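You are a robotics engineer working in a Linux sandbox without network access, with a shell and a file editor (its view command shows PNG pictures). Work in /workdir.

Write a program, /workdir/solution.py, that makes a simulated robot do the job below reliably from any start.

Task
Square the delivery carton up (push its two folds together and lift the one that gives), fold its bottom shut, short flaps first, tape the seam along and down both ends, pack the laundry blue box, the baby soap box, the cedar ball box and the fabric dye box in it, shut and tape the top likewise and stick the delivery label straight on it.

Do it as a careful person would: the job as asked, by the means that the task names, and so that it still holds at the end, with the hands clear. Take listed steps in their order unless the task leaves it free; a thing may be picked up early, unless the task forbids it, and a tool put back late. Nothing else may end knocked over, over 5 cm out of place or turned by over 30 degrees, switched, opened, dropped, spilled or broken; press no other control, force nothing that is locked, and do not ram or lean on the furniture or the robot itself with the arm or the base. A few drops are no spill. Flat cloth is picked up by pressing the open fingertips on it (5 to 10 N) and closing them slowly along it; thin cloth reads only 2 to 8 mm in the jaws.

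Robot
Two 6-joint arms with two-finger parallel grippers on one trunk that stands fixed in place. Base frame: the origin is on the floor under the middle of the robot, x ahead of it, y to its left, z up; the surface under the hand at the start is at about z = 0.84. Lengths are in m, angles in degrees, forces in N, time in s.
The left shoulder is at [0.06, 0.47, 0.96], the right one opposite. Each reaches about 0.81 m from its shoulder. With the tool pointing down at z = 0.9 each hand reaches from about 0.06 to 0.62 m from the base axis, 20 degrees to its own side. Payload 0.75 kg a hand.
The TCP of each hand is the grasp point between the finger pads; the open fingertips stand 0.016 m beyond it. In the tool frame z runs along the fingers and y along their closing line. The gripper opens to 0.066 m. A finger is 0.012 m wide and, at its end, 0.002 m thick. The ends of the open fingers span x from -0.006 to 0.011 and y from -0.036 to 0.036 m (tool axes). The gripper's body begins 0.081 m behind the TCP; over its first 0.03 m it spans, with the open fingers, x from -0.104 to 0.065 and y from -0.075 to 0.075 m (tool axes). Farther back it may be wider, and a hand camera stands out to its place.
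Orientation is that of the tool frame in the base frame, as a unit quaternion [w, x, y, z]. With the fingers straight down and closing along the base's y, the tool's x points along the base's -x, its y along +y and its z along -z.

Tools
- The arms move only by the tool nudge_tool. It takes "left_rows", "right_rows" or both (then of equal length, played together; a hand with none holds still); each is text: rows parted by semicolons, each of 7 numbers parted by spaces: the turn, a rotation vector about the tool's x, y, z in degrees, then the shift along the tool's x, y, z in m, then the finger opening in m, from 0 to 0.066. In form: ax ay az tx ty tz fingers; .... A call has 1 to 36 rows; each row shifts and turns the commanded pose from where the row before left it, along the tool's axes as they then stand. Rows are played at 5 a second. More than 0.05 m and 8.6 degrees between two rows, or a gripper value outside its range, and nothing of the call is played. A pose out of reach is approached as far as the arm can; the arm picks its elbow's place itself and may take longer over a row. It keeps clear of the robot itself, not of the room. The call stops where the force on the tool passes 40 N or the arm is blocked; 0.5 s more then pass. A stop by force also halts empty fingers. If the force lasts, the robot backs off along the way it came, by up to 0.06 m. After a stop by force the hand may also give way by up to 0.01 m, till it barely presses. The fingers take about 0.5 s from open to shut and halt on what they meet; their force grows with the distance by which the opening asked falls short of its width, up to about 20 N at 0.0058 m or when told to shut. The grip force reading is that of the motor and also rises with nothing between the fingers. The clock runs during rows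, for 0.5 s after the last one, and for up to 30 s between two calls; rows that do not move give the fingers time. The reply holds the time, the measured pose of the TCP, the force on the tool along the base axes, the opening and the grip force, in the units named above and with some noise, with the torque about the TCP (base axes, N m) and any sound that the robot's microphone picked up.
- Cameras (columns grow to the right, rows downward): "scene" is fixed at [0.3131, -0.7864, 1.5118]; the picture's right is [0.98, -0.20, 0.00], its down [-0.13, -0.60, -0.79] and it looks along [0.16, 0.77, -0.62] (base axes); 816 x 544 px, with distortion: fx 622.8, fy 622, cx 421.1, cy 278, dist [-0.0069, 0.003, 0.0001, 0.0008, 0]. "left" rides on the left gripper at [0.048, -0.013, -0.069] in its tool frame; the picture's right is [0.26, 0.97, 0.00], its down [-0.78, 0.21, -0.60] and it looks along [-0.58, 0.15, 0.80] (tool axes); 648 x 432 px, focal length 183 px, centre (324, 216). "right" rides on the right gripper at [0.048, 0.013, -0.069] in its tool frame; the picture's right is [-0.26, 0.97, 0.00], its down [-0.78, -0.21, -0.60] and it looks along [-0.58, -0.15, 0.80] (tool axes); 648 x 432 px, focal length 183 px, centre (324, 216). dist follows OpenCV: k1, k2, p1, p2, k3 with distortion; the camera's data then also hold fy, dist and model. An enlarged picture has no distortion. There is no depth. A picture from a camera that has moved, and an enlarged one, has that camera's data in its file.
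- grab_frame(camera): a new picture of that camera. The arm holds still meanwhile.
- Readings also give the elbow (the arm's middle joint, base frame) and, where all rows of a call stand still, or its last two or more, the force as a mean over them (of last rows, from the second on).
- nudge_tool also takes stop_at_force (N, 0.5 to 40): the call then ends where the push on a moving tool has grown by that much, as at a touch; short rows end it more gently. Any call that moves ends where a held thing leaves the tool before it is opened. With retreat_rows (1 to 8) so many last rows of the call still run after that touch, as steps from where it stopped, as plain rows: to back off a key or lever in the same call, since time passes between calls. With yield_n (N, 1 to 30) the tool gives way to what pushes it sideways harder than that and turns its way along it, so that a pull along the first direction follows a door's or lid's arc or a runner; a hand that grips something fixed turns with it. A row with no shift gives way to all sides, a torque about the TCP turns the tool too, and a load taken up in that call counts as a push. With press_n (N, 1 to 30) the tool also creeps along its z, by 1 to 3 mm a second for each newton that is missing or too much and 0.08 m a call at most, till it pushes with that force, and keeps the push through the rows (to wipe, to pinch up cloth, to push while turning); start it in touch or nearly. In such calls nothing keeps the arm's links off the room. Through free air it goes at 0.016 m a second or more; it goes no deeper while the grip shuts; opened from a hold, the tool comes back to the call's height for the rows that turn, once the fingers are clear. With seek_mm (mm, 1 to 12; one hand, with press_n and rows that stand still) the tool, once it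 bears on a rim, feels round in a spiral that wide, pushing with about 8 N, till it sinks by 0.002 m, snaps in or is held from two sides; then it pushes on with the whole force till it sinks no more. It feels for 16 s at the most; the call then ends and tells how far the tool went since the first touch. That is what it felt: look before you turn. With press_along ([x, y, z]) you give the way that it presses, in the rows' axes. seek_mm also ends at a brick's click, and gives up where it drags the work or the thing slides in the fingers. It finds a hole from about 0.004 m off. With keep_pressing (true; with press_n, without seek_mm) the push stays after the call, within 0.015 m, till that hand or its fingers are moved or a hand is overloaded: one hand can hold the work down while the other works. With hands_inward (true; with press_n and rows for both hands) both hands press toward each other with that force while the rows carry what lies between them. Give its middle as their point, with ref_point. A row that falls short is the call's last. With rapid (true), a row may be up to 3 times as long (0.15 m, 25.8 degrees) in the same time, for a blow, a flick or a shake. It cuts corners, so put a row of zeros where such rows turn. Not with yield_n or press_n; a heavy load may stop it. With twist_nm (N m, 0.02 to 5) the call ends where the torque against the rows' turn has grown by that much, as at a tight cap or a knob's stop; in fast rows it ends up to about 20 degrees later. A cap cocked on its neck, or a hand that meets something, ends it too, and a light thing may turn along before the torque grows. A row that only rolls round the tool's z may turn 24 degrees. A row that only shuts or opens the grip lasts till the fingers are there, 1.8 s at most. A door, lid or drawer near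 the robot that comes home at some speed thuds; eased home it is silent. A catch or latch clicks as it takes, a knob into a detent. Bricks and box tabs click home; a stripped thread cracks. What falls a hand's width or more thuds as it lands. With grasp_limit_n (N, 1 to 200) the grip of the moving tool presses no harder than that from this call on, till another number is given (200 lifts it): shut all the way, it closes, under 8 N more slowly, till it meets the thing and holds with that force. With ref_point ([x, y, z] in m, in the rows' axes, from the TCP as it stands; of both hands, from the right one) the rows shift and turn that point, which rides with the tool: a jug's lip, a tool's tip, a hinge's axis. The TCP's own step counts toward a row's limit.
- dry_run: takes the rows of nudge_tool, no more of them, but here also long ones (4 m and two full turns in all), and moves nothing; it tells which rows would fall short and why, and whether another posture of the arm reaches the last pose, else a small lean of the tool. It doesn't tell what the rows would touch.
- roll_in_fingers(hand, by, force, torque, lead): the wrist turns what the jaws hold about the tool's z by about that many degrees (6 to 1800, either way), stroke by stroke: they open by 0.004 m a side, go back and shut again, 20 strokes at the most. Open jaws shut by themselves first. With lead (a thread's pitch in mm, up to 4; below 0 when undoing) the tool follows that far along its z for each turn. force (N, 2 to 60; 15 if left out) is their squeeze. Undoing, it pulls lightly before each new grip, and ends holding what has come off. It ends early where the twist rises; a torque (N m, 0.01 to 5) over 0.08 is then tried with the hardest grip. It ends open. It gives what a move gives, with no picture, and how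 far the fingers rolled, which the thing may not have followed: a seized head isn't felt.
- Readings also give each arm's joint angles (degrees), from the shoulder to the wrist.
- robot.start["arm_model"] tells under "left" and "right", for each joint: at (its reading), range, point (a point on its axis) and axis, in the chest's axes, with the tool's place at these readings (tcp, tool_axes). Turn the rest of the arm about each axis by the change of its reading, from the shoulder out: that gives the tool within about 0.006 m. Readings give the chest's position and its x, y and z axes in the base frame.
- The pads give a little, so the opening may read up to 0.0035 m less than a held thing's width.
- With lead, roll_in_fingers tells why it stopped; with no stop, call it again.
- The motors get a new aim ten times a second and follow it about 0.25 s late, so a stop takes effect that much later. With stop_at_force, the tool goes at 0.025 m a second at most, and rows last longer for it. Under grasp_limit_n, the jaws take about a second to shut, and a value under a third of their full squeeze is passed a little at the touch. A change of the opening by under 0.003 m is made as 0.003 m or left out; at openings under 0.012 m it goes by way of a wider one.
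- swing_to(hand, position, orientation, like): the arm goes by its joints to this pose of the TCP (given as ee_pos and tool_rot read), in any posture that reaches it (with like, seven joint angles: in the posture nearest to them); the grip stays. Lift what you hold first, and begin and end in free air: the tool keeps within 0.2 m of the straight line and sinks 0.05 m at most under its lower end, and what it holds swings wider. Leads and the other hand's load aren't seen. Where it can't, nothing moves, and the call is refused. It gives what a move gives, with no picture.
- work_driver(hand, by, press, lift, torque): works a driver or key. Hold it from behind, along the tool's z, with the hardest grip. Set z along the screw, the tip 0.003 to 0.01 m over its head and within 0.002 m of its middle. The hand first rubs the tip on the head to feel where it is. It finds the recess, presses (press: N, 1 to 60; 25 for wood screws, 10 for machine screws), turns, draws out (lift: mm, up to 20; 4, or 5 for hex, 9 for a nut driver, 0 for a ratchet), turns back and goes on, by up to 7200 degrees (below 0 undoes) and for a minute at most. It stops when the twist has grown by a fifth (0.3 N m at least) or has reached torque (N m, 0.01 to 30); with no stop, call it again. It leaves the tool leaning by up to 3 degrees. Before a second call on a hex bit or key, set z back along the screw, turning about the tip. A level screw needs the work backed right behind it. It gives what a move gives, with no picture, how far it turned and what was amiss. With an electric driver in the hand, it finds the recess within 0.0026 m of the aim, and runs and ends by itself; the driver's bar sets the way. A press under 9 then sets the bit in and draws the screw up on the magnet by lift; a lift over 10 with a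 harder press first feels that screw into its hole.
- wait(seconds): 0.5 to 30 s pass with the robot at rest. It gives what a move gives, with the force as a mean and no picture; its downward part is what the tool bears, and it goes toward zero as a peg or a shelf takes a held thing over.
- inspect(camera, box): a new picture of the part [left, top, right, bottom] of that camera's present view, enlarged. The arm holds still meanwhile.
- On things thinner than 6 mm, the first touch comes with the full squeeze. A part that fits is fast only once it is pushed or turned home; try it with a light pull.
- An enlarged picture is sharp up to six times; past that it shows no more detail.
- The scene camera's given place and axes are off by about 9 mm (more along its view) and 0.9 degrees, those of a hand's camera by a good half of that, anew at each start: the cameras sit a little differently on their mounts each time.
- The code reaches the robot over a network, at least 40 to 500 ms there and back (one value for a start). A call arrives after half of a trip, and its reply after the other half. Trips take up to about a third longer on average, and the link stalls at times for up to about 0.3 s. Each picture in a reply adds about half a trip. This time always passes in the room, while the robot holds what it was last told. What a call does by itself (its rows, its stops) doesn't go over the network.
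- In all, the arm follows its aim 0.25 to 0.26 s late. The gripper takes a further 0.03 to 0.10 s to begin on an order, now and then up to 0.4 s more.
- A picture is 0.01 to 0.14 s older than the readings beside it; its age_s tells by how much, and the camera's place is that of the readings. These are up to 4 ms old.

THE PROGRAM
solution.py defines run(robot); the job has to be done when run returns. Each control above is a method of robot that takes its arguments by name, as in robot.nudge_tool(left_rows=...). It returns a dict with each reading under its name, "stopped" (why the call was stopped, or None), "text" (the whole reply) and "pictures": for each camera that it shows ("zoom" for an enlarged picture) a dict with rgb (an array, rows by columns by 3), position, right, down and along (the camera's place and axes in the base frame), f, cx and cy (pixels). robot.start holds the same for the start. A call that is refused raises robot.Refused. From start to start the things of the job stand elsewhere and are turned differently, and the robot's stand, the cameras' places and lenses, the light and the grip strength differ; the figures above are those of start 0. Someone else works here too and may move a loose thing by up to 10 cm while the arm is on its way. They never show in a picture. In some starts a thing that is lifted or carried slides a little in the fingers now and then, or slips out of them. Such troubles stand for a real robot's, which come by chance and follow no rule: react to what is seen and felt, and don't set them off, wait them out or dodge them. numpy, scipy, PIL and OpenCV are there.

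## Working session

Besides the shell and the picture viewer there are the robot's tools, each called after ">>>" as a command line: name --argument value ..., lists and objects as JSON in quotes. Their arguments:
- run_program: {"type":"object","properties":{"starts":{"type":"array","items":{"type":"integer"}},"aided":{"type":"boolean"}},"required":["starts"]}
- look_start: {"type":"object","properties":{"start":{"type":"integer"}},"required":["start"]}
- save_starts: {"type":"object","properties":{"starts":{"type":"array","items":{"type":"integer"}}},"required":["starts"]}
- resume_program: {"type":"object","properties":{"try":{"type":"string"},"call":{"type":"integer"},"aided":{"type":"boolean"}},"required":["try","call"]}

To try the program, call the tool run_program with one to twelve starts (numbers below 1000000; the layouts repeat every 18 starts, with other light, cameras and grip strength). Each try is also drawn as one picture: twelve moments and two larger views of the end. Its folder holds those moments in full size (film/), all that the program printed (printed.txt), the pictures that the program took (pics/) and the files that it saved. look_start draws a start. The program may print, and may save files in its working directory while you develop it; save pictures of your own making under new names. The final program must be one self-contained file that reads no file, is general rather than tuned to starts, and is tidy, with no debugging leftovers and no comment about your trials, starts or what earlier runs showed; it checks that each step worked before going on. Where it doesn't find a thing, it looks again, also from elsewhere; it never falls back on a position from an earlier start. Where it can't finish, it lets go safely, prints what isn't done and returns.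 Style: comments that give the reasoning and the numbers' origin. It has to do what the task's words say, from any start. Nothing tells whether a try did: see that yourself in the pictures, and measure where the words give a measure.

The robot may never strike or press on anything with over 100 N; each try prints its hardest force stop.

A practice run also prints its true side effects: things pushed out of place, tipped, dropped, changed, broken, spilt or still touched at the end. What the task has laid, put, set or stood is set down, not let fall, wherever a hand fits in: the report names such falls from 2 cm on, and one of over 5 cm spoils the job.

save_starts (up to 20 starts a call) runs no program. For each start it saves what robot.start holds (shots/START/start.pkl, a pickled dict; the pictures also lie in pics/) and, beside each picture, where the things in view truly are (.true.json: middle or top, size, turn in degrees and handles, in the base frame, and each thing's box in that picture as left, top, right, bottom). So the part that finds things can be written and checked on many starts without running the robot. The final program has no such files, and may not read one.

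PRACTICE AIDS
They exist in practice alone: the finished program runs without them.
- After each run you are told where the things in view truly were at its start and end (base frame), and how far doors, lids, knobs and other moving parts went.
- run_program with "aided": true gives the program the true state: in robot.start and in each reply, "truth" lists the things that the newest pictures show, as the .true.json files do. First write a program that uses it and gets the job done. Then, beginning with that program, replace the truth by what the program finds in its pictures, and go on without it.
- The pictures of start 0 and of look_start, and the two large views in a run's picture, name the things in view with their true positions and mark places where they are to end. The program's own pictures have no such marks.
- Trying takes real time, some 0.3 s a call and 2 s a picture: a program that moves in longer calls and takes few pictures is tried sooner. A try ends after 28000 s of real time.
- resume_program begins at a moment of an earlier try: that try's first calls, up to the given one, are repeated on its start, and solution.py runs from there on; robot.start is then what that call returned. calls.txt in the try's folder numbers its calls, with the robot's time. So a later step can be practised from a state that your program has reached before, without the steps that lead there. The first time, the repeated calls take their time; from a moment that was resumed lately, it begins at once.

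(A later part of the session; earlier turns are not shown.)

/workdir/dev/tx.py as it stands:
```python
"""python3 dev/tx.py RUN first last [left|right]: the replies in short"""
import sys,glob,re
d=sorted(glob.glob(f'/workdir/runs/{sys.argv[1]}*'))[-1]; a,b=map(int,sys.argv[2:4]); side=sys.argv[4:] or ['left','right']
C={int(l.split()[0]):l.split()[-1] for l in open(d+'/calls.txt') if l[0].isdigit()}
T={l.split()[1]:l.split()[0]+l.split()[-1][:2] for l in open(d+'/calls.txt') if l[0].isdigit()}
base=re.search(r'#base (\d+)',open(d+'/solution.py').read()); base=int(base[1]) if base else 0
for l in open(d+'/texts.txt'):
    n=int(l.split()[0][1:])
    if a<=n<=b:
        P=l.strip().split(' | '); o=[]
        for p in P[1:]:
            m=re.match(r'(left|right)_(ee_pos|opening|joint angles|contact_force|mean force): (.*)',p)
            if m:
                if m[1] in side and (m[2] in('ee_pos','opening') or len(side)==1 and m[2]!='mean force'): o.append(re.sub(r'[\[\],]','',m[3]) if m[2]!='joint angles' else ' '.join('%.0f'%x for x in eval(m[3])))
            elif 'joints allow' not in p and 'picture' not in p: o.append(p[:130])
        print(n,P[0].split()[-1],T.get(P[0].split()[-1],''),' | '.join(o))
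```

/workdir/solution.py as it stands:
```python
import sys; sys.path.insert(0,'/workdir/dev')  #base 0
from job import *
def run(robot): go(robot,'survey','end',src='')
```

```bash
cd /workdir/dev; grep -h "^#677 " ../runs/112_start16/texts.txt | cut -c1-1500; python3 tr.py 112_start16 655 690
```

```text
#677 t: 1021.3 | left_ee_pos: [0.3039, -0.0053, 0.9523] | left_contact_force: [0.2, -0.1, 18.0] | left_opening: 0.0 | left_joint angles: [50.7, 18.2, 0.0, 113.1, 109.7, 36.6, -126.5] | right_ee_pos: [0.1211, 0.1444, 0.9502] | right_contact_force: [-4.0, 0.9, 1.8] | right_opening: 0.0122 | right_joint angles: [97.0, 40.7, 0.0, 93.5, 50.8, -60.7, 61.1] | right joints allow a turn about the tool's z of: [70.0, -230.0] | heard: rip, snap, rip
655 dC 1 -1 0 / -0.7 -0.1 -0.1 sh88 90 90 90 90 | L 88 -62 8 | ro 132 -4 -19 ax -1 -1 defl 0 0 -8
656 dC 0 0 0 / -0.8 -0.1 -0.1 sh88 90 90 90 90 | L 88 -62 8 | ro 126 2 -16 ax 0 -1 defl 7 1 -12 rip
657 dC 0 0 0 / -0.8 -0.1 -0.1 sh88 90 90 90 90 | L 88 -62 8 | ro 125 6 -11 ax 1 0 defl 7 1 -15
658 dC 0 0 0 / -0.8 -0.1 -0.1 sh88 90 90 90 90 | L 88 -62 8 | ro 126 8 -11 ax 1 0 defl 7 2 -15
659 dC 0 0 0 / -0.8 -0.1 -0.1 sh88 90 90 90 90 | L 88 -62 8 | ro 127 24 -24 ax 6 0 defl 7 0 -7
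660 dC 0 0 0 / -0.8 -0.1 -0.0 sh88 90 90 90 90 | L 88 -62 8 | ro 127 25 -28 ax 6 0 defl 7 0 -6
661 dC 0 -1 0 / -0.7 -0.1 -0.0 sh88 90 90 90 90 | L 88 -62 8 | ro 127 28 -50 ax 6 -1 defl 8 0 -6
662 dC 0 -1 0 / -0.7 -0.0 0.1 sh88 90 90 90 90 | L 89 -62 8 | ro 127 28 -34 ax 6 0 defl 8 1 -18
663 dC -1 -1 0 / -0.7 -0.1 0.1 sh88 90 90 90 90 | L 89 -62 8 | ro 126 28 -23 ax 6 0 defl 9 2 -17
664 dC -1 -1 0 / -0.7 -0.1 0.0 sh88 90 90 90 90 | L 89 -61 8 | ro 126 24 -13 ax 5 0 defl 10 1 -16
665 dC -1 -1 0 / -0.7 -0.1 0.4 sh88 90 90 90 90 | L 89 -62 8 | ro 127 26 -23 ax 6 -1 defl 9 1 -8
666 dC -1 -1 0 / -0.8 -0.1 0.5 sh88 90 90 90 90 | L 89 -62 8 | ro 127 24 -29 ax 5 -1 defl 10 1 -7
667 dC -2 -2 0 / -0.7 -0.1 0.7 sh88 90 90 90 90 | L 90 -62 8 | ro 127 27 -51 ax 6 -1 defl 10 1 -8
668 dC -2 -2 0 / -0.6 -0.0 0.6 sh88 90 90 90 90 | L 90 -62 8 | ro 137 25 -63 ax 8 0 defl 0 0 -10
669 dC -2 -2 0 / -0.6 -0.0 0.6 sh88 90 90 90 90 | L 90 -62 8 | ro 137 25 -63 ax 8 0 defl 0 0 -10
670 dC -2 -2 0 / -0.7 -0.1 0.6 sh88 90 90 90 90 | L 90 -62 8 | ro 137 26 -63 ax 8 0 defl 0 0 -10
671 dC 0 -1 0 / -0.9 -0.1 -0.1 sh88 90 90 90 90 | L 90 -62 8 | ro 134 -8 -26 ax -2 0 defl 1 2 -10
672 dC 0 -1 0 / -1.0 -0.1 -0.1 sh88 90 90 90 90 | L 90 -62 8 | ro 127 -9 -22 ax -2 0 defl 7 0 -13
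673 dC 0 -1 0 / -1.0 -0.1 -0.1 sh88 90 90 90 90 | L 90 -62 8 | ro 126 -8 -16 ax -2 0 defl 7 0 -17 rip
674 dC 0 -1 0 / -1.0 -0.1 -0.1 sh88 90 90 90 90 | L 90 -62 8 | ro 126 -7 -15 ax -2 0 defl 7 0 -16
675 dC 0 -1 0 / -0.9 -0.1 0.0 sh88 90 90 90 90 | L 90 -62 8 | ro 126 -7 -26 ax -2 0 defl 8 1 -7 rip
676 dC 0 -1 0 / -0.7 -0.1 0.1 sh88 90 90 90 90 | L 90 -62 9 | ro 126 -8 -30 ax -2 -1 defl 8 0 -7
677 dC -1 -1 0 / -0.8 -0.1 0.0 sh88 90 90 90 90 | L 90 -62 9 | ro 127 -8 -54 ax -3 -1 defl 8 0 -7 rip, snap, rip
678 dC -1 -1 0 / -0.7 -0.1 0.0 sh88 90 90 90 90 | L 90 -62 9 | ro 133 -8 -62 ax -2 -1 defl -1 0 -8
679 dC -1 -1 0 / -0.7 -0.1 0.0 sh88 90 90 90 90 | L 90 -62 9 | ro 133 -8 -62 ax -2 -1 defl -1 0 -8
680 dC -1 -1 0 / -0.7 -0.1 0.0 sh88 90 90 90 90 | L 90 -62 9 | ro 133 -8 -62 ax -2 -1 defl -1 0 -8
681 dC 0 -1 0 / -0.8 -0.1 -0.1 sh88 90 90 90 90 | L 90 -61 9 | ro 154 60 77 ax -2 0 defl 1 -1 -9 snap
682 dC 0 -1 0 / -1.0 -0.1 -0.0 sh88 90 90 90 90 | L 141 -74 42 | ro 155 59 77 ax -1 0 defl 1 -1 -8
684 dC 0 -1 0 / -1.0 -0.1 -0.0 sh88 90 90 90 90 | L 143 -74 42 | ro -57 -20 114 ax -5 16 defl -210 -80 31
686 dC 0 -1 0 / -1.0 -0.1 -0.0 sh88 90 90 90 90 | L 143 -74 42 | ro -213 41 95 ax -8 29 defl -155 59 -24
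687 dC 0 -1 0 / -1.0 -0.1 -0.0 sh88 90 90 90 90 | L 143 -74 42 | ro -260 114 53 ax -16 36 defl -50 84 -44
688 dC 0 -1 0 / -1.0 -0.1 -0.0 sh88 90 90 90 90 | L 143 -74 42 | ro -352 204 -28 ax 9 -56 defl -89 73 -65
689 dC 0 -1 0 / -1.0 -0.1 -0.0 sh88 90 90 90 90 | L 143 -75 42 | ro -354 204 -70 ax 6 -57 defl 1 1 0
690 dC 0 -1 0 / -1.0 -0.1 -0.0 sh88 90 90 90 90 | L 143 -75 42 | ro -356 202 -71 ax 6 -57 defl 0 0 -2
```

```bash
cd /workdir/dev; python3 lid.py '112_start1[15]' lid | cut -c1-420; grep -B3 "not yet" ../runs/112_start11/log.txt | sed -n 5,12p;  grep -B3 "not yet" ../runs/112_start15/log.txt | sed -n 6,16p; for r in 11 15; do grep "heard:.*snap" ../runs/112_start$r/texts.txt | sed -E 's/ t: .*heard:/ /' | tr '\n' ';'; echo; done
```

```text
112_start11 -90/2:-5 -95/1:-5 -72/-1:-3 -74/-1:1rS -62/1:6 -52/4:8r -24/5:9r -78/6:9r -90/5:8 -95/6:8 -77/5:8 -75/5:9r -56/5:10r -47/4:11 -29/9:11r -24/8:10 -20/8:10r -17/5:12 -21/5:9 -24/6:8r -7/5:7r -4/3:7 21/4:8rr 49/5:9r 75/3:9r 97/1:9r
112_start11 -106/-1:-6 -107/0:2r -108/2:8 -105/0:8 -82/-1:8r -56/0:8r -35/0:7r -28/-1:7 -26/0:8 -27/-1:8 -26/0:8 -24/0:7 -31/2:7 -30/0:7 -8/3:7r -5/4:7 24/1:8r 50/1:8r 76/2:9r 101/4:10r
112_start11 -109/0:-6 -108/0:-6 -100/-1:2 -104/-3:7 -103/0:9 -78/0:8r -57/-1:7r -52/-1:8 -34/-1:7r -91/1:13r -97/4:12r -101/3:11 -87/0:10r -79/1:10 -55/2:9r -32/3:9r -29/5:9 -27/3:9 -25/1:7 -7/3:8r -4/1:7 24/2:8r 51/4:9r 79/3:9r 102/1:10r 104/3:10
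112_start15 -103/11:23r -101/12:27 -101/10:26 -101/10:26 -103/13:12 -103/13:12 -105/12:8 -106/13:7 -101/9:4 -103/12:8 -81/16:7 -80/13:8 -60/15:7 -52/15:8 -33/14:7 -91/15:12 -99/17:12 -81/19:10 -68/18:8 -61/18:9 -39/18:9 -35/18:9 -31/16:6 -5/17:7S 21/19:8 46/18:8 74/16:9 100/19:10 -21/19:9 -25/17:9 -12/15:9 -7/15:9 22/17:10 48/19:10 76/17:11 99/16:12
112_start15 -108/0:-5 -101/0:3r -103/0:7 -86/-1:7r -82/1:8 -64/0:7r -55/0:7 -34/0:7r -33/-2:7 -34/-1:7 -26/0:7 -25/-3:7 -25/3:7 -28/0:7 -27/0:7 -6/0:8r 20/1:8r 50/1:9r 76/0:9r 101/-1:10r
112_start15 -106/1:-6 -105/2:-6 -105/0:4r -83/4:7r -81/2:8 -60/2:7r -35/3:7r -31/1:6 -4/2:7r 22/6:8r 48/3:8r 72/2:9r 103/5:10r
112_start15 -113/-1:-1 -112/0:-1 -111/-4:14r -105/-1:11 -84/0:8r -79/0:8 -58/0:7r -37/-1:7 -32/1:7r -30/1:8 -7/0:7r -4/-1:7 17/3:8r 46/3:8rr 76/1:9r 100/1:10r 108/2:-4
112_start15 -105/1:-6 -102/-2:5r -84/1:7r -81/-2:8 -55/0:7r -33/-1:7 -91/1:13r -97/4:12 -98/6:11 -87/10:10 -82/4:10r -52/7:9r -32/6:8 -26/8:6 -23/7:6 -25/6:7 -6/5:8r -6/7:7 22/7:8 46/7:8r 77/7:9r 103/6:10 -22/9:7 -25/9:9 -10/10:9 -7/8:9 22/10:10 50/11:11 77/11:12 100/12:13
--
refused right [98. 27. 72. 85. -63. 15.] [91. -23. 102. 58. 17. 40.] it found no way there; nothing moved
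refused right [95. 7. 84. 74. -31. 25.] [91. -23. 102. 58. 17. 40.] it found no way there; nothing moved
[303] see carton 0.83 [379 -162 966] s 126 sh 91 [91 90 87 90] err [0.7 0.3 0. ] 0.2 -0.2 [0 0 -3 0]
! tape the bottom: not yet
--
[632] see fabric 0.76 err [-0.2 -0.5 -0. ] yaw -1.6
[632] see fabric 0.62 err [-1.5 0.4 4. ] yaw -1.3
 at call 199 check_gun:97 < take_gun:80 < tape:212 < <lambda>:45 < attempt:79
[206] see gun held 0.63 roller err [-6 2 -5] piv 24.6 true 26.2 [-67 18 6]
[220] see carton 0.86 [371 -101 966] s 126 sh 92 [55 90 51 90] err [0.4 -0.1 0. ] 0.2 0.1 [2 1 -2 1]
! tape the bottom: not yet
--
refused right [63. 10. 78. 67. -18. 21.] [8. -7. 90. 33. 48. 42.] it found no way there; nothing moved
refused right [63. 10. 78. 67. -18. 21.] [30. -0. 85. 46. 22. 34.] it found no way there; nothing moved
[388] see carton 0.95 [405 -143 966] s 126 sh 88 [89 90 87 90] err [0.4 -0.4 -0. ] 0.2 0.0 [-1 0 -3 0]
! tape the bottom: not yet
--
refused right [105. 25. 90. 73. -60. 34.] [39. -23. 135. 59. 35. 31.] it found no way there; nothing moved
#237  snap, rip;#282  snap;#396  snap;#806  snap;
#320  snap;#365  snap;#494  snap;#875  rip, snap, rip;#880  snap, rip;#888  snap, rip;#891  snap;#945  snap, rip;#946  snap, rip;#984  rip, snap, rip;#990  snap, rip;#997  rip, snap, rip;#1001  snap;#1106  snap, rip;#1133  snap;
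```

```bash
cd /workdir/dev; sed -n '/== tape call/,/== turn/p' ../runs/112_start15/log.txt | grep -v refused | head -40; python3 tr.py 112_start15 256 300
```

```text
== tape call 171 t=197 made 168
[173] see gun 0.81 err [0.4 -0.2 -0.2] yaw 1.2
[175] see gun 0.72 err [-0.2 0.4 -0.2] yaw 1.0
[187] see gun 0.77 err [-0. 1.4 -0. ] yaw 0.6
[189] see gun 0.61 err [-0.1 2. -0.1] yaw 0.4
[199] see gun held 0.52 roller err [-4 1 -6] piv 24.5 true 26.1 [-68 17 7]
! tape the bottom: the gun has slid in the jaws
 at call 199 check_gun:97 < take_gun:80 < tape:212 < <lambda>:45 < attempt:79
[206] see gun held 0.63 roller err [-6 2 -5] piv 24.6 true 26.2 [-67 18 6]
[220] see carton 0.86 [371 -101 966] s 126 sh 92 [55 90 51 90] err [0.4 -0.1 0. ] 0.2 0.1 [2 1 -2 1]
! tape the bottom: not yet
[240] see carton 0.81 [399 -138 966] s 125 sh 93 [56 90 50 90] err [0.6 0.1 0.1] 0.2 -0.0 [3 1 -2 1]
[242] see gun 0.75 err [0.2 1.5 -0.1] yaw 1.7
[244] see gun 0.64 err [-0. 2.3 -0.2] yaw 1.3
[254] see gun held 0.64 roller err [-2 -3 -3] piv -0.2 true 0.6 [-72 18 -52]
[258] see carton 0.91 [398 -138 966] s 125 sh 93 [53 90 52 90] err [-0.5 0.3 -0.2] 0.3 0.8 [0 1 -1 1]
[269] see carton 0.91 [398 -141 966] s 124 sh 92 [91 90 89 90] err [-1.9 -1.9 -0.8] -0.3 -0.4 [1 0 -1 0]
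[269] see gun held 0.45 roller err [-5 -3 -5] piv 1.1 true 1.2 [-73 20 -50]
[293] see carton 0.88 [398 -141 966] s 124 sh 92 [91 90 76 90] err [-1.5 -1.9 -0.8] -0.2 -0.4 [0 0 -14 0]
[318] see carton 0.92 [398 -136 966] s 125 sh 91 [91 90 90 90] err [0.3 -0.2 -0.2] -0.3 -1.1 [0 0 0 0]
[334] see carton 0.93 [399 -136 966] s 124 sh 92 [90 90 89 90] err [0.2 -1.1 -0.6] -0.4 -0.4 [-1 0 -1 0]
[353] see carton 0.92 [404 -143 966] s 125 sh 88 [91 90 90 90] err [-0.8 -0.7 -0.4] -0.2 0.1 [1 0 0 0]
[353] see gun held 0.78 roller err [-4 4 -3] piv -3.1 true -2.4 [-69 16 -58]
[364] see carton 0.93 [405 -144 966] s 125 sh 87 [91 90 89 90] err [-0.4 -2.3 -0.2] -0.1 -0.1 [0 0 -1 0]
[364] see gun held 0.74 roller err [-3 3 -6] piv -3.9 true -2.1 [-70 16 -59]
[388] see carton 0.95 [405 -143 966] s 126 sh 88 [89 90 87 90] err [0.4 -0.4 -0. ] 0.2 0.0 [-1 0 -3 0]
! tape the bottom: not yet
[411] see carton 0.93 [401 -138 966] s 121 sh 88 [88 90 88 90] err [0.7 -0.2 0. ] 0.1 0.1 [-2 0 -2 0]
[413] see gun 0.76 err [-0.6 2.1 -0.1] yaw 0.8
[415] see gun 0.69 err [-0.7 2.8 -0.1] yaw 0.9
[425] see gun held 0.66 roller err [-1 -2 -1] piv -0.4 true -0.0 [-72 17 -53]
[429] see carton 0.91 [400 -137 966] s 121 sh 88 [88 90 88 90] err [-0.8 0.2 -0. ] 0.3 0.3 [-2 0 -2 0]
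[440] see carton 0.91 [401 -142 966] s 121 sh 87 [90 90 89 90] err [-0.7 -2. -0.7] -0.1 -0.3 [0 0 -1 0]
[440] see gun held 0.48 roller err [-5 -5 -5] piv 0.7 true 0.7 [-72 20 -50]
[452] see carton 0.88 [401 -142 966] s 121 sh 87 [90 90 78 90] err [-0.6 -2. -0.8] -0.0 -0.2 [0 0 -13 0]
[468] see carton 0.89 [400 -137 966] s 120 sh 87 [90 90 87 90] err [0.3 -0.3 -0.5] -0.3 -1.0 [0 0 -4 0]
[481] see carton 0.95 [399 -138 965] s 120 sh 87 [89 90 89 90] err [-0.1 -1.6 -1. ] -0.2 -0.2 [-1 0 -1 0]
[493] see carton 0.92 [399 -137 965] s 120 sh 88 [82 90 86 90] err [-0.8 -0.1 -1.1] -0.2 -0.0 [-9 0 -4 0]
[493] see gun held 0.72 roller err [-4 3 -2] piv -1.5 true -0.9 [-71 16 -57]
[515] see carton 0.94 [400 -137 966] s 121 sh 88 [85 90 87 90] err [0.9 -0. -0. ] 0.2 0.0 [-5 0 -3 0]
256 dC 0 1 0 / 0.1 -0.1 -0.1 sh93 53 89 53 89 | L 71 0 70 | ro -179 19 129 ax 0 -57 defl 0 -2 -4
257 dC 0 1 0 / 0.1 -0.1 -0.1 sh93 53 89 53 89 | L 71 0 70 | ro -179 19 129 ax 0 -57 defl 0 -2 -4
258 dC 0 1 0 / 0.1 -0.1 -0.1 sh93 53 89 53 89 | L 71 0 70 | ro -180 20 129 ax 0 -57 defl 0 -2 -4
259 dC 0 1 0 / 0.1 -0.1 -0.1 sh93 53 89 53 89 | L 72 -1 66 | ro -180 20 129 ax 1 -57 defl 0 -2 -3
260 dC 0 1 0 / 0.1 -0.1 -0.1 sh93 53 89 53 89 | L 72 -1 69 | ro -180 20 129 ax 1 -57 defl 1 -2 -3
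261 dC 0 1 0 / 0.1 -0.1 -0.1 sh93 53 89 53 89 | L 72 0 67 | ro -180 20 129 ax 0 -57 defl 1 -2 -3
262 dC 0 0 0 / 0.1 -0.1 0.0 sh93 90 90 90 90 | L 71 -3 6 | ro -178 19 131 ax 0 -57 defl 1 -2 -3
263 dC 0 0 0 / 0.1 -0.1 0.0 sh93 90 90 90 90 | L 71 -3 6 | ro -177 17 244 ax 1 -57 defl 2 -4 113
265 dC 0 0 0 / 0.1 -0.0 0.1 sh93 90 90 90 90 | L 71 -3 6 | ro -248 68 60 ax -35 43 defl -71 52 -188
266 dC 0 0 0 / 0.1 -0.0 0.0 sh93 90 90 90 90 | L 71 -3 6 | ro -183 52 53 ax 1 2 defl 72 -16 -28
267 dC 0 0 0 / 0.1 0.0 -0.0 sh93 90 90 90 90 | L 71 -3 6 | ro -179 -4 8 ax 1 0 defl -2 -58 -66
268 dC 0 0 0 / 0.1 0.0 -0.0 sh93 90 90 90 90 | L 71 -3 6 | ro -179 -4 5 ax 1 0 defl -2 2 -6
269 dC 0 0 0 / 0.1 0.0 -0.0 sh93 90 90 90 90 | L 71 -3 6 | ro -179 -4 5 ax 1 0 defl -2 2 -6
270 dC 1 -3 1 / 0.8 -0.3 0.3 sh93 90 90 90 90 | L 71 -3 6 | ro -140 0 -57 ax 2 0 defl -1 2 -7
271 dC 1 -3 1 / 0.8 -0.3 0.3 sh93 90 90 90 90 | L 71 -3 6 | ro -141 0 -54 ax 1 1 defl -2 1 -8
272 dC 1 -3 1 / 0.8 -0.3 0.3 sh93 90 90 90 90 | L 71 -3 6 | ro -127 -1 -44 ax 2 1 defl -14 1 -14 rip
273 dC 1 -3 1 / 0.8 -0.3 0.3 sh93 90 90 90 90 | L 71 -3 6 | ro -127 -2 -43 ax 3 0 defl -13 0 -10
274 dC 1 -3 1 / 0.8 -0.3 0.3 sh93 90 90 90 90 | L 71 -3 6 | ro -127 -2 -48 ax 2 0 defl -12 0 -10
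275 dC 1 -3 1 / 0.8 -0.3 0.3 sh93 90 90 90 90 | L 71 -3 6 | ro -127 3 -30 ax 1 1 defl -12 1 -14
276 dC 1 -3 1 / 0.8 -0.3 0.3 sh93 90 90 90 90 | L 71 -3 6 | ro -127 3 -26 ax 2 1 defl -12 1 -14
277 dC 1 -3 1 / 0.8 -0.3 0.3 sh93 90 90 90 90 | L 71 -3 6 | ro -127 3 -10 ax 2 1 defl -12 1 -17 rip
278 dC 1 -3 1 / 0.8 -0.3 0.3 sh93 90 90 90 90 | L 71 -3 6 | ro -122 1 2 ax 2 1 defl -8 1 -9
279 dC 1 -3 1 / 0.8 -0.3 0.3 sh93 90 90 90 90 | L 71 -3 6 | ro -104 11 9 ax -2 1 defl 2 -3 23 rip
280 dC 1 -3 1 / 0.8 -0.3 0.3 sh93 90 90 90 90 | L 71 -3 6 | ro -102 13 9 ax -2 1 defl 2 -3 28
281 dC 1 -3 1 / 0.8 -0.3 0.3 sh93 90 90 90 90 | L 71 -3 6 | ro -102 11 11 ax -1 0 defl 2 -3 26
282 dC 1 -3 1 / 0.8 -0.3 0.3 sh93 90 90 90 90 | L 71 -3 6 | ro -102 11 8 ax -1 0 defl 2 -3 26
283 dC 1 -2 1 / 0.8 -0.4 0.3 sh93 90 90 90 90 | L 71 -3 6 | ro -102 11 8 ax -1 0 defl 2 -3 26
284 dC 1 -2 1 / 0.8 -0.4 0.3 sh93 90 90 90 90 | L 71 -3 6 | ro -102 11 8 ax -1 0 defl 2 -3 26
285 dC 1 -2 1 / 0.8 -0.4 0.3 sh93 90 90 90 90 | L 71 -3 6 | ro -103 14 8 ax -1 1 defl 1 -2 12
286 dC 1 -2 1 / 0.8 -0.4 0.3 sh93 90 90 90 90 | L 71 -3 6 | ro -103 14 11 ax -1 1 defl 1 -2 13
287 dC 1 -2 1 / 0.8 -0.4 0.3 sh93 90 90 90 90 | L 71 -3 6 | ro -106 13 10 ax -1 1 defl 1 0 8
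288 dC 1 -2 1 / 0.8 -0.4 0.3 sh93 90 90 90 90 | L 71 -3 6 | ro -107 12 11 ax -1 1 defl 1 0 9
289 dC 1 -2 1 / 0.8 -0.4 0.3 sh93 90 90 90 90 | L 71 -3 6 | ro -107 12 11 ax -1 1 defl 2 0 7
290 dC 1 -2 1 / 0.8 -0.4 0.3 sh93 90 90 90 90 | L 71 -3 6 | ro -107 13 12 ax -2 1 defl 2 0 8
291 dC 1 -2 1 / 0.8 -0.4 0.3 sh93 90 90 90 90 | L 71 -3 6 | ro -132 12 2 ax 0 2 defl -3 0 -6
292 dC 1 -2 1 / 0.8 -0.4 0.3 sh93 90 90 90 90 | L 71 -3 6 | ro -133 13 2 ax 0 3 defl -3 0 -6
293 dC 1 -2 1 / 0.8 -0.4 0.3 sh93 90 90 90 90 | L 71 -3 6 | ro -133 13 2 ax 0 3 defl -3 0 -6
294 dC 1 -2 1 / 0.8 -0.3 0.2 sh93 90 90 90 90 | L 71 -3 6 | ro -105 13 17 ax 2 2 defl 5 0 -4
295 dC 1 -2 1 / 0.8 -0.3 0.2 sh93 90 90 90 90 | L 71 -3 6 | ro -105 13 18 ax 2 2 defl 5 0 -4
296 dC 1 -2 1 / 0.8 -0.3 0.2 sh93 90 90 90 90 | L 71 -3 6 | ro -105 15 19 ax 2 3 defl 6 1 -5
297 dC 1 -2 1 / 0.8 -0.3 0.2 sh93 90 90 90 90 | L 71 -3 6 | ro -101 10 13 ax 2 1 defl -2 -3 5
298 dC 1 -2 1 / 0.8 -0.3 0.2 sh93 90 90 90 90 | L 71 -3 6 | ro -104 13 13 ax 2 0 defl -3 -1 8
299 dC 1 -2 1 / 0.8 -0.3 0.2 sh93 90 90 90 90 | L 71 -3 6 | ro -82 16 13 ax 2 1 defl -4 0 8
300 dC 1 -2 1 / 0.8 -0.3 0.2 sh93 90 90 90 90 | L 71 -3 6 | ro -80 14 13 ax 2 1 defl -4 -2 8
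```

```bash
cd /workdir/dev; sed -n '/== tape call/,/== turn/p' ../runs/112_start11/log.txt | grep -v refused | sed -n 6,14p; python3 tr.py 112_start11 208 238 | cut -c1-32,45-; echo; python3 tr.py 112_start10 256 266; python3 tx.py 112_start10 261 264; grep "^#263 " ../runs/112_start10/texts.txt | cut -c1-900
```

```text
[202] see gun held 0.68 roller err [-1 -3 -1] piv -0.1 true 0.3 [-70 17 -53]
[206] see carton 0.81 [374 -162 966] s 125 sh 92 [54 90 52 90] err [0.1 0.5 0. ] 0.3 0.4 [1 2 -1 1]
[217] see carton 0.75 [374 -163 966] s 124 sh 91 [89 90 80 90] err [-0.6 -1.2 -0.5] 0.0 -0.7 [-2 0 -11 0]
[217] see gun held 0.49 roller err [-2 -4 -6] piv -0.7 true 0.3 [-70 19 -51]
[230] see carton 0.79 [368 -158 971] s 125 sh 90 [88 90 88 90] err [-0.2 -1.8 -0.9] 0.3 -1.1 [-2 0 -2 0]
[256] see carton 0.88 [375 -160 968] s 124 sh 90 [91 90 91 90] err [-0.5 1.1 1.3] -0.4 -1.0 [0 0 1 -1]
[267] see carton 0.85 [371 -157 969] s 125 sh 91 [92 90 82 90] err [-0.1 -0.2 -1. ] -0.0 -0.2 [1 0 -8 0]
[281] see carton 0.84 [377 -159 966] s 125 sh 91 [92 90 89 90] err [-1.1 4. -0. ] -0.6 -0.2 [2 0 -1 0]
[281] see gun held 0.67 roller err [-3 1 0] piv -0.5 true -1.3 [-69 16 -56]
208 dC 0 1 0 / 0.1 -0.1 -0.5 sh99 | L 73 1 63 | ro -192 -1 131 ax 0 -57 defl 1 -2 -1
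209 dC 0 1 0 / 0.1 -0.1 -0.5 sh99 | L 71 -2 64 | ro -192 -1 131 ax 0 -57 defl 1 -2 -1
210 dC 0 1 0 / 0.1 -0.0 -0.5 sh90 | L 69 -1 6 | ro -192 0 132 ax 0 -57 defl 1 -2 -1
211 dC 0 1 0 / 0.1 -0.0 -0.5 sh90 | L 69 -1 6 | ro -191 -3 247 ax 0 -57 defl 1 -4 115
213 dC 0 1 0 / 0.1 -0.0 -0.5 sh90 | L 69 -1 6 | ro -263 58 64 ax -33 44 defl -71 61 -188
214 dC 0 1 0 / 0.1 -0.0 -0.5 sh90 | L 69 -1 6 | ro -184 54 54 ax 0 2 defl 84 -7 -27
215 dC 0 1 0 / 0.1 -0.0 -0.5 sh90 | L 70 -2 6 | ro -179 -2 5 ax 0 1 defl -1 -58 -66
216 dC 0 1 0 / 0.1 -0.0 -0.5 sh90 | L 70 -2 6 | ro -180 -3 5 ax 0 1 defl -1 2 -6
217 dC 0 1 0 / 0.1 0.0 -0.4 sh91 | L 70 -2 6 | ro -180 -3 4 ax 0 1 defl -1 2 -6
218 dC 1 -1 1 / 0.2 -0.2 0.1 sh90 | L 70 -2 6 | ro -140 0 -59 ax 1 1 defl -2 1 -7
219 dC 1 -1 1 / 0.2 -0.2 0.1 sh90 | L 70 -2 6 | ro -139 1 -57 ax 1 1 defl -2 1 -9
220 dC 1 -1 1 / 0.2 -0.2 0.1 sh90 | L 70 -2 6 | ro -139 -2 -54 ax 1 1 defl -2 0 -8
221 dC 5 0 4 / -0.4 1.8 0.1 sh91 | L 63 -3 6 | ro -127 -2 -50 ax 2 2 defl -9 0 -11 rip
222 dC 6 0 4 / -0.6 2.3 -0.0 sh90 | L 62 -3 6 | ro -127 -1 -54 ax 1 2 defl -10 0 -8
223 dC 7 0 4 / -0.4 2.4 0.2 sh91 | L 61 -4 6 | ro -127 -2 -57 ax 2 1 defl -10 0 -8
224 dC 7 0 4 / -0.4 2.4 0.2 sh91 | L 61 -4 6 | ro -127 0 -40 ax 1 2 defl -10 1 -13 rip
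225 dC 7 0 5 / -0.4 2.6 0.1 sh91 | L 61 -4 6 | ro -127 0 -40 ax 1 2 defl -11 2 -15
226 dC 8 0 5 / -0.6 2.8 0.1 sh91 | L 60 -4 6 | ro -127 -4 -21 ax 2 2 defl -9 0 -15 rip
227 dC 8 0 6 / -0.5 3.1 0.1 sh91 | L 59 -4 6 | ro -126 -3 -17 ax 1 2 defl -9 0 -14
228 dC 8 0 6 / -0.5 3.1 0.1 sh91 | L 59 -4 6 | ro -143 -2 -15 ax 1 2 defl -2 0 -6
229 dC 8 0 6 / -0.5 3.1 0.1 sh91 | L 59 -4 6 | ro -143 -1 -16 ax 1 2 defl -2 0 -6
230 dC 9 0 6 / -0.6 3.0 -0.0 sh90 | L 59 -4 6 | ro -143 -2 -15 ax 0 2 defl -2 0 -6
231 dC -6 -3 -5 / 1.0 -3.6 -0.2 0 90 | L 70 -1 7 | ro -98 2 25 ax 0 0 defl 4 0 -6
232 dC -6 -3 -5 / 1.0 -3.6 -0.2 0 90 | L 70 -1 7 | ro -99 2 25 ax 0 0 defl 4 0 -7
233 dC -6 -3 -5 / 1.0 -3.6 -0.2 0 90 | L 70 -1 7 | ro -100 1 30 ax 0 -1 defl 3 0 -6
234 dC -6 -3 -5 / 1.0 -3.6 -0.2 0 90 | L 70 -1 7 | ro -91 2 13 ax 0 0 defl 3 1 -5
235 dC -6 -3 -5 / 1.0 -3.6 -0.2 0 90 | L 70 -1 7 | ro -96 2 14 ax 0 0 defl 1 1 -6
236 dC -6 -3 -5 / 1.0 -3.6 -0.2 0 90 | L 70 -1 7 | ro -72 -1 15 ax 0 -1 defl 2 -1 -4
237 dC -6 -3 -5 / 1.0 -3.6 -0.2 0 90 | L 70 -1 6 | ro -74 -1 12 ax 0 -1 defl 0 -2 2 snap, rip
238 dC -6 -3 -5 / 1.0 -3.6 -0.2 0 90 | L 70 -1 6 | ro -63 2 12 ax 1 -1 defl -12 -3 7

256 dC 0 -7 -1 / -0.7 -0.7 2.5 sh92 90 90 90 90 | L 88 -63 8 | ro 126 3 -4 ax 2 2 defl 8 1 -14
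257 dC 0 -7 -1 / -0.7 -0.7 2.4 sh92 90 90 90 90 | L 88 -63 8 | ro 126 4 -18 ax 1 1 defl 8 2 -7
258 dC 0 -7 -1 / -0.7 -0.6 2.5 sh92 90 90 90 90 | L 88 -63 8 | ro 126 5 -21 ax 2 1 defl 8 2 -7 rip
259 dC 0 -7 -1 / -0.7 -0.7 2.5 sh92 90 90 90 90 | L 88 -63 8 | ro 126 3 -43 ax 1 1 defl 8 2 -7 rip
260 dC 0 -7 -1 / -0.7 -0.7 2.5 sh92 90 90 90 90 | L 88 -63 8 | ro 134 2 -51 ax 2 1 defl 0 1 -7
261 dC 0 -7 -1 / -0.7 -0.7 2.5 sh92 90 90 90 90 | L 88 -63 8 | ro 135 2 -54 ax 3 1 defl 0 1 -7
262 dC 0 -7 -1 / -0.7 -0.7 2.5 sh92 90 90 90 90 | L 88 -63 8 | ro 135 2 -54 ax 3 1 defl 0 1 -7
263 dC 8 -5 -2 / -0.5 0.2 -0.8 sh92 90 90 90 90 | L 88 -63 9 | ro 138 19 -69 ax 1 3 defl -4 -58 -164 o far: 1, the hardest at 40 N  in row 4 (right hand): the force on the tool passed its limit at 40 N (the readings are from after the stop); the commanded pose is now the measured one
264 dC 8 -5 -2 / -0.5 0.2 -0.8 sh92 90 90 90 90 | L 88 -63 9 | ro 143 65 52 ax 1 4 defl 4 -4 -12 snap o far: 1, the hardest at 40 N
265 dC 8 -5 -2 / -0.5 0.2 -0.8 sh92 90 90 90 90 | L 90 -63 55 | ro 142 66 53 ax 1 4 defl 4 -4 -11 o far: 1, the hardest at 40 N
266 dC 8 -5 -2 / -0.5 0.2 -0.8 sh92 90 90 90 90 | L 136 -97 171 | ro 142 66 55 ax 1 4 defl 4 -4 -10 o far: 1, the hardest at 40 N
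261 taken  
262 taken  
263 491.1 261nu 0.4228 -0.0383 1.0311 | 0.0 | 0.2534 0.1649 0.9923 | 0.0115 | stops so far: 1, the hardest at 40 N | stopped in row 4 (right hand): the force on the tool passed its limit at 40 N (the readings are from after the stop); the commande
264 494.0 262nu 0.4227 -0.0383 1.0311 | 0.0 | 0.2137 0.1429 1.1135 | 0.0115 | heard: snap | stops so far: 1, the hardest at 40 N
#263 t: 491.1 | left_ee_pos: [0.4228, -0.0383, 1.0311] | left_contact_force: [3.8, -3.9, 1.7] | left_opening: 0.0 | left_joint angles: [39.2, 35.2, 0.0, 68.3, 74.1, 59.0, -95.2] | right_ee_pos: [0.2534, 0.1649, 0.9923] | right_contact_force: [-1.4, -17.5, -2.3] | right_opening: 0.0115 | right_joint angles: [86.8, 44.7, 0.0, 71.6, 72.9, -55.7, 34.7] | right joints allow a turn about the tool's z of: [140.0, -210.0] | stops so far: 1, the hardest at 40 N | stopped in row 4 (right hand): the force on the tool passed its limit at 40 N (the readings are from after the stop); the commanded pose is now the measured one
```

```bash
cd /workdir; for n in 257 258 259 260 261 263 264; do grep "^#$n " runs/112_start10/texts.txt | grep -o -E "^#[0-9]+|(left|right)_contact_force: [^]]*\]|right_joint angles: [^]]*\]|right_ee_pos: [^]]*\]" | tr '\n' ' '; echo; done; sed -n 261,263p runs/112_start10/calls.txt | cut -c1-700; ls runs/112_start10/pics | grep -E "^2[56]" | grep png
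```

```text
#257 left_contact_force: [-1.0, 1.2, 17.2] right_ee_pos: [0.2727, 0.163, 1.0453] right_contact_force: [-3.1, 8.4, 2.7] right_joint angles: [84.7, 40.7, 0.0, 69.6, 73.7, -53.3, 29.0] 
#258 left_contact_force: [-1.7, 1.0, 17.0] right_ee_pos: [0.2726, 0.1631, 1.0395] right_contact_force: [-2.3, 6.3, 1.9] right_joint angles: [84.7, 41.2, 0.0, 69.8, 73.2, -53.4, 29.5] 
#259 left_contact_force: [-1.0, 1.2, 16.2] right_ee_pos: [0.2731, 0.1633, 1.0187] right_contact_force: [-1.8, 9.6, 0.9] right_joint angles: [84.7, 43.0, 0.0, 70.8, 71.2, -54.3, 33.0] 
#260 left_contact_force: [-0.4, 0.9, 18.0] right_ee_pos: [0.2737, 0.1709, 1.0161] right_contact_force: [-1.1, -21.8, -2.1] right_joint angles: [85.0, 45.4, 0.0, 66.8, 73.0, -55.0, 32.8] 
#261 
#263 left_contact_force: [3.8, -3.9, 1.7] right_ee_pos: [0.2534, 0.1649, 0.9923] right_contact_force: [-1.4, -17.5, -2.3] right_joint angles: [86.8, 44.7, 0.0, 71.6, 72.9, -55.7, 34.7] 
#264 left_contact_force: [2.9, -1.8, 0.8] right_ee_pos: [0.2137, 0.1429, 1.1135] right_contact_force: [1.7, -0.3, -11.4] right_joint angles: [91.3, 31.5, 0.0, 70.9, 84.3, -57.4, 16.9] 
261 491.1 s nudge_tool
262 494.0 s nudge_tool
263 495.6 s nudge_tool
255_left.png
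256_scene.png
```

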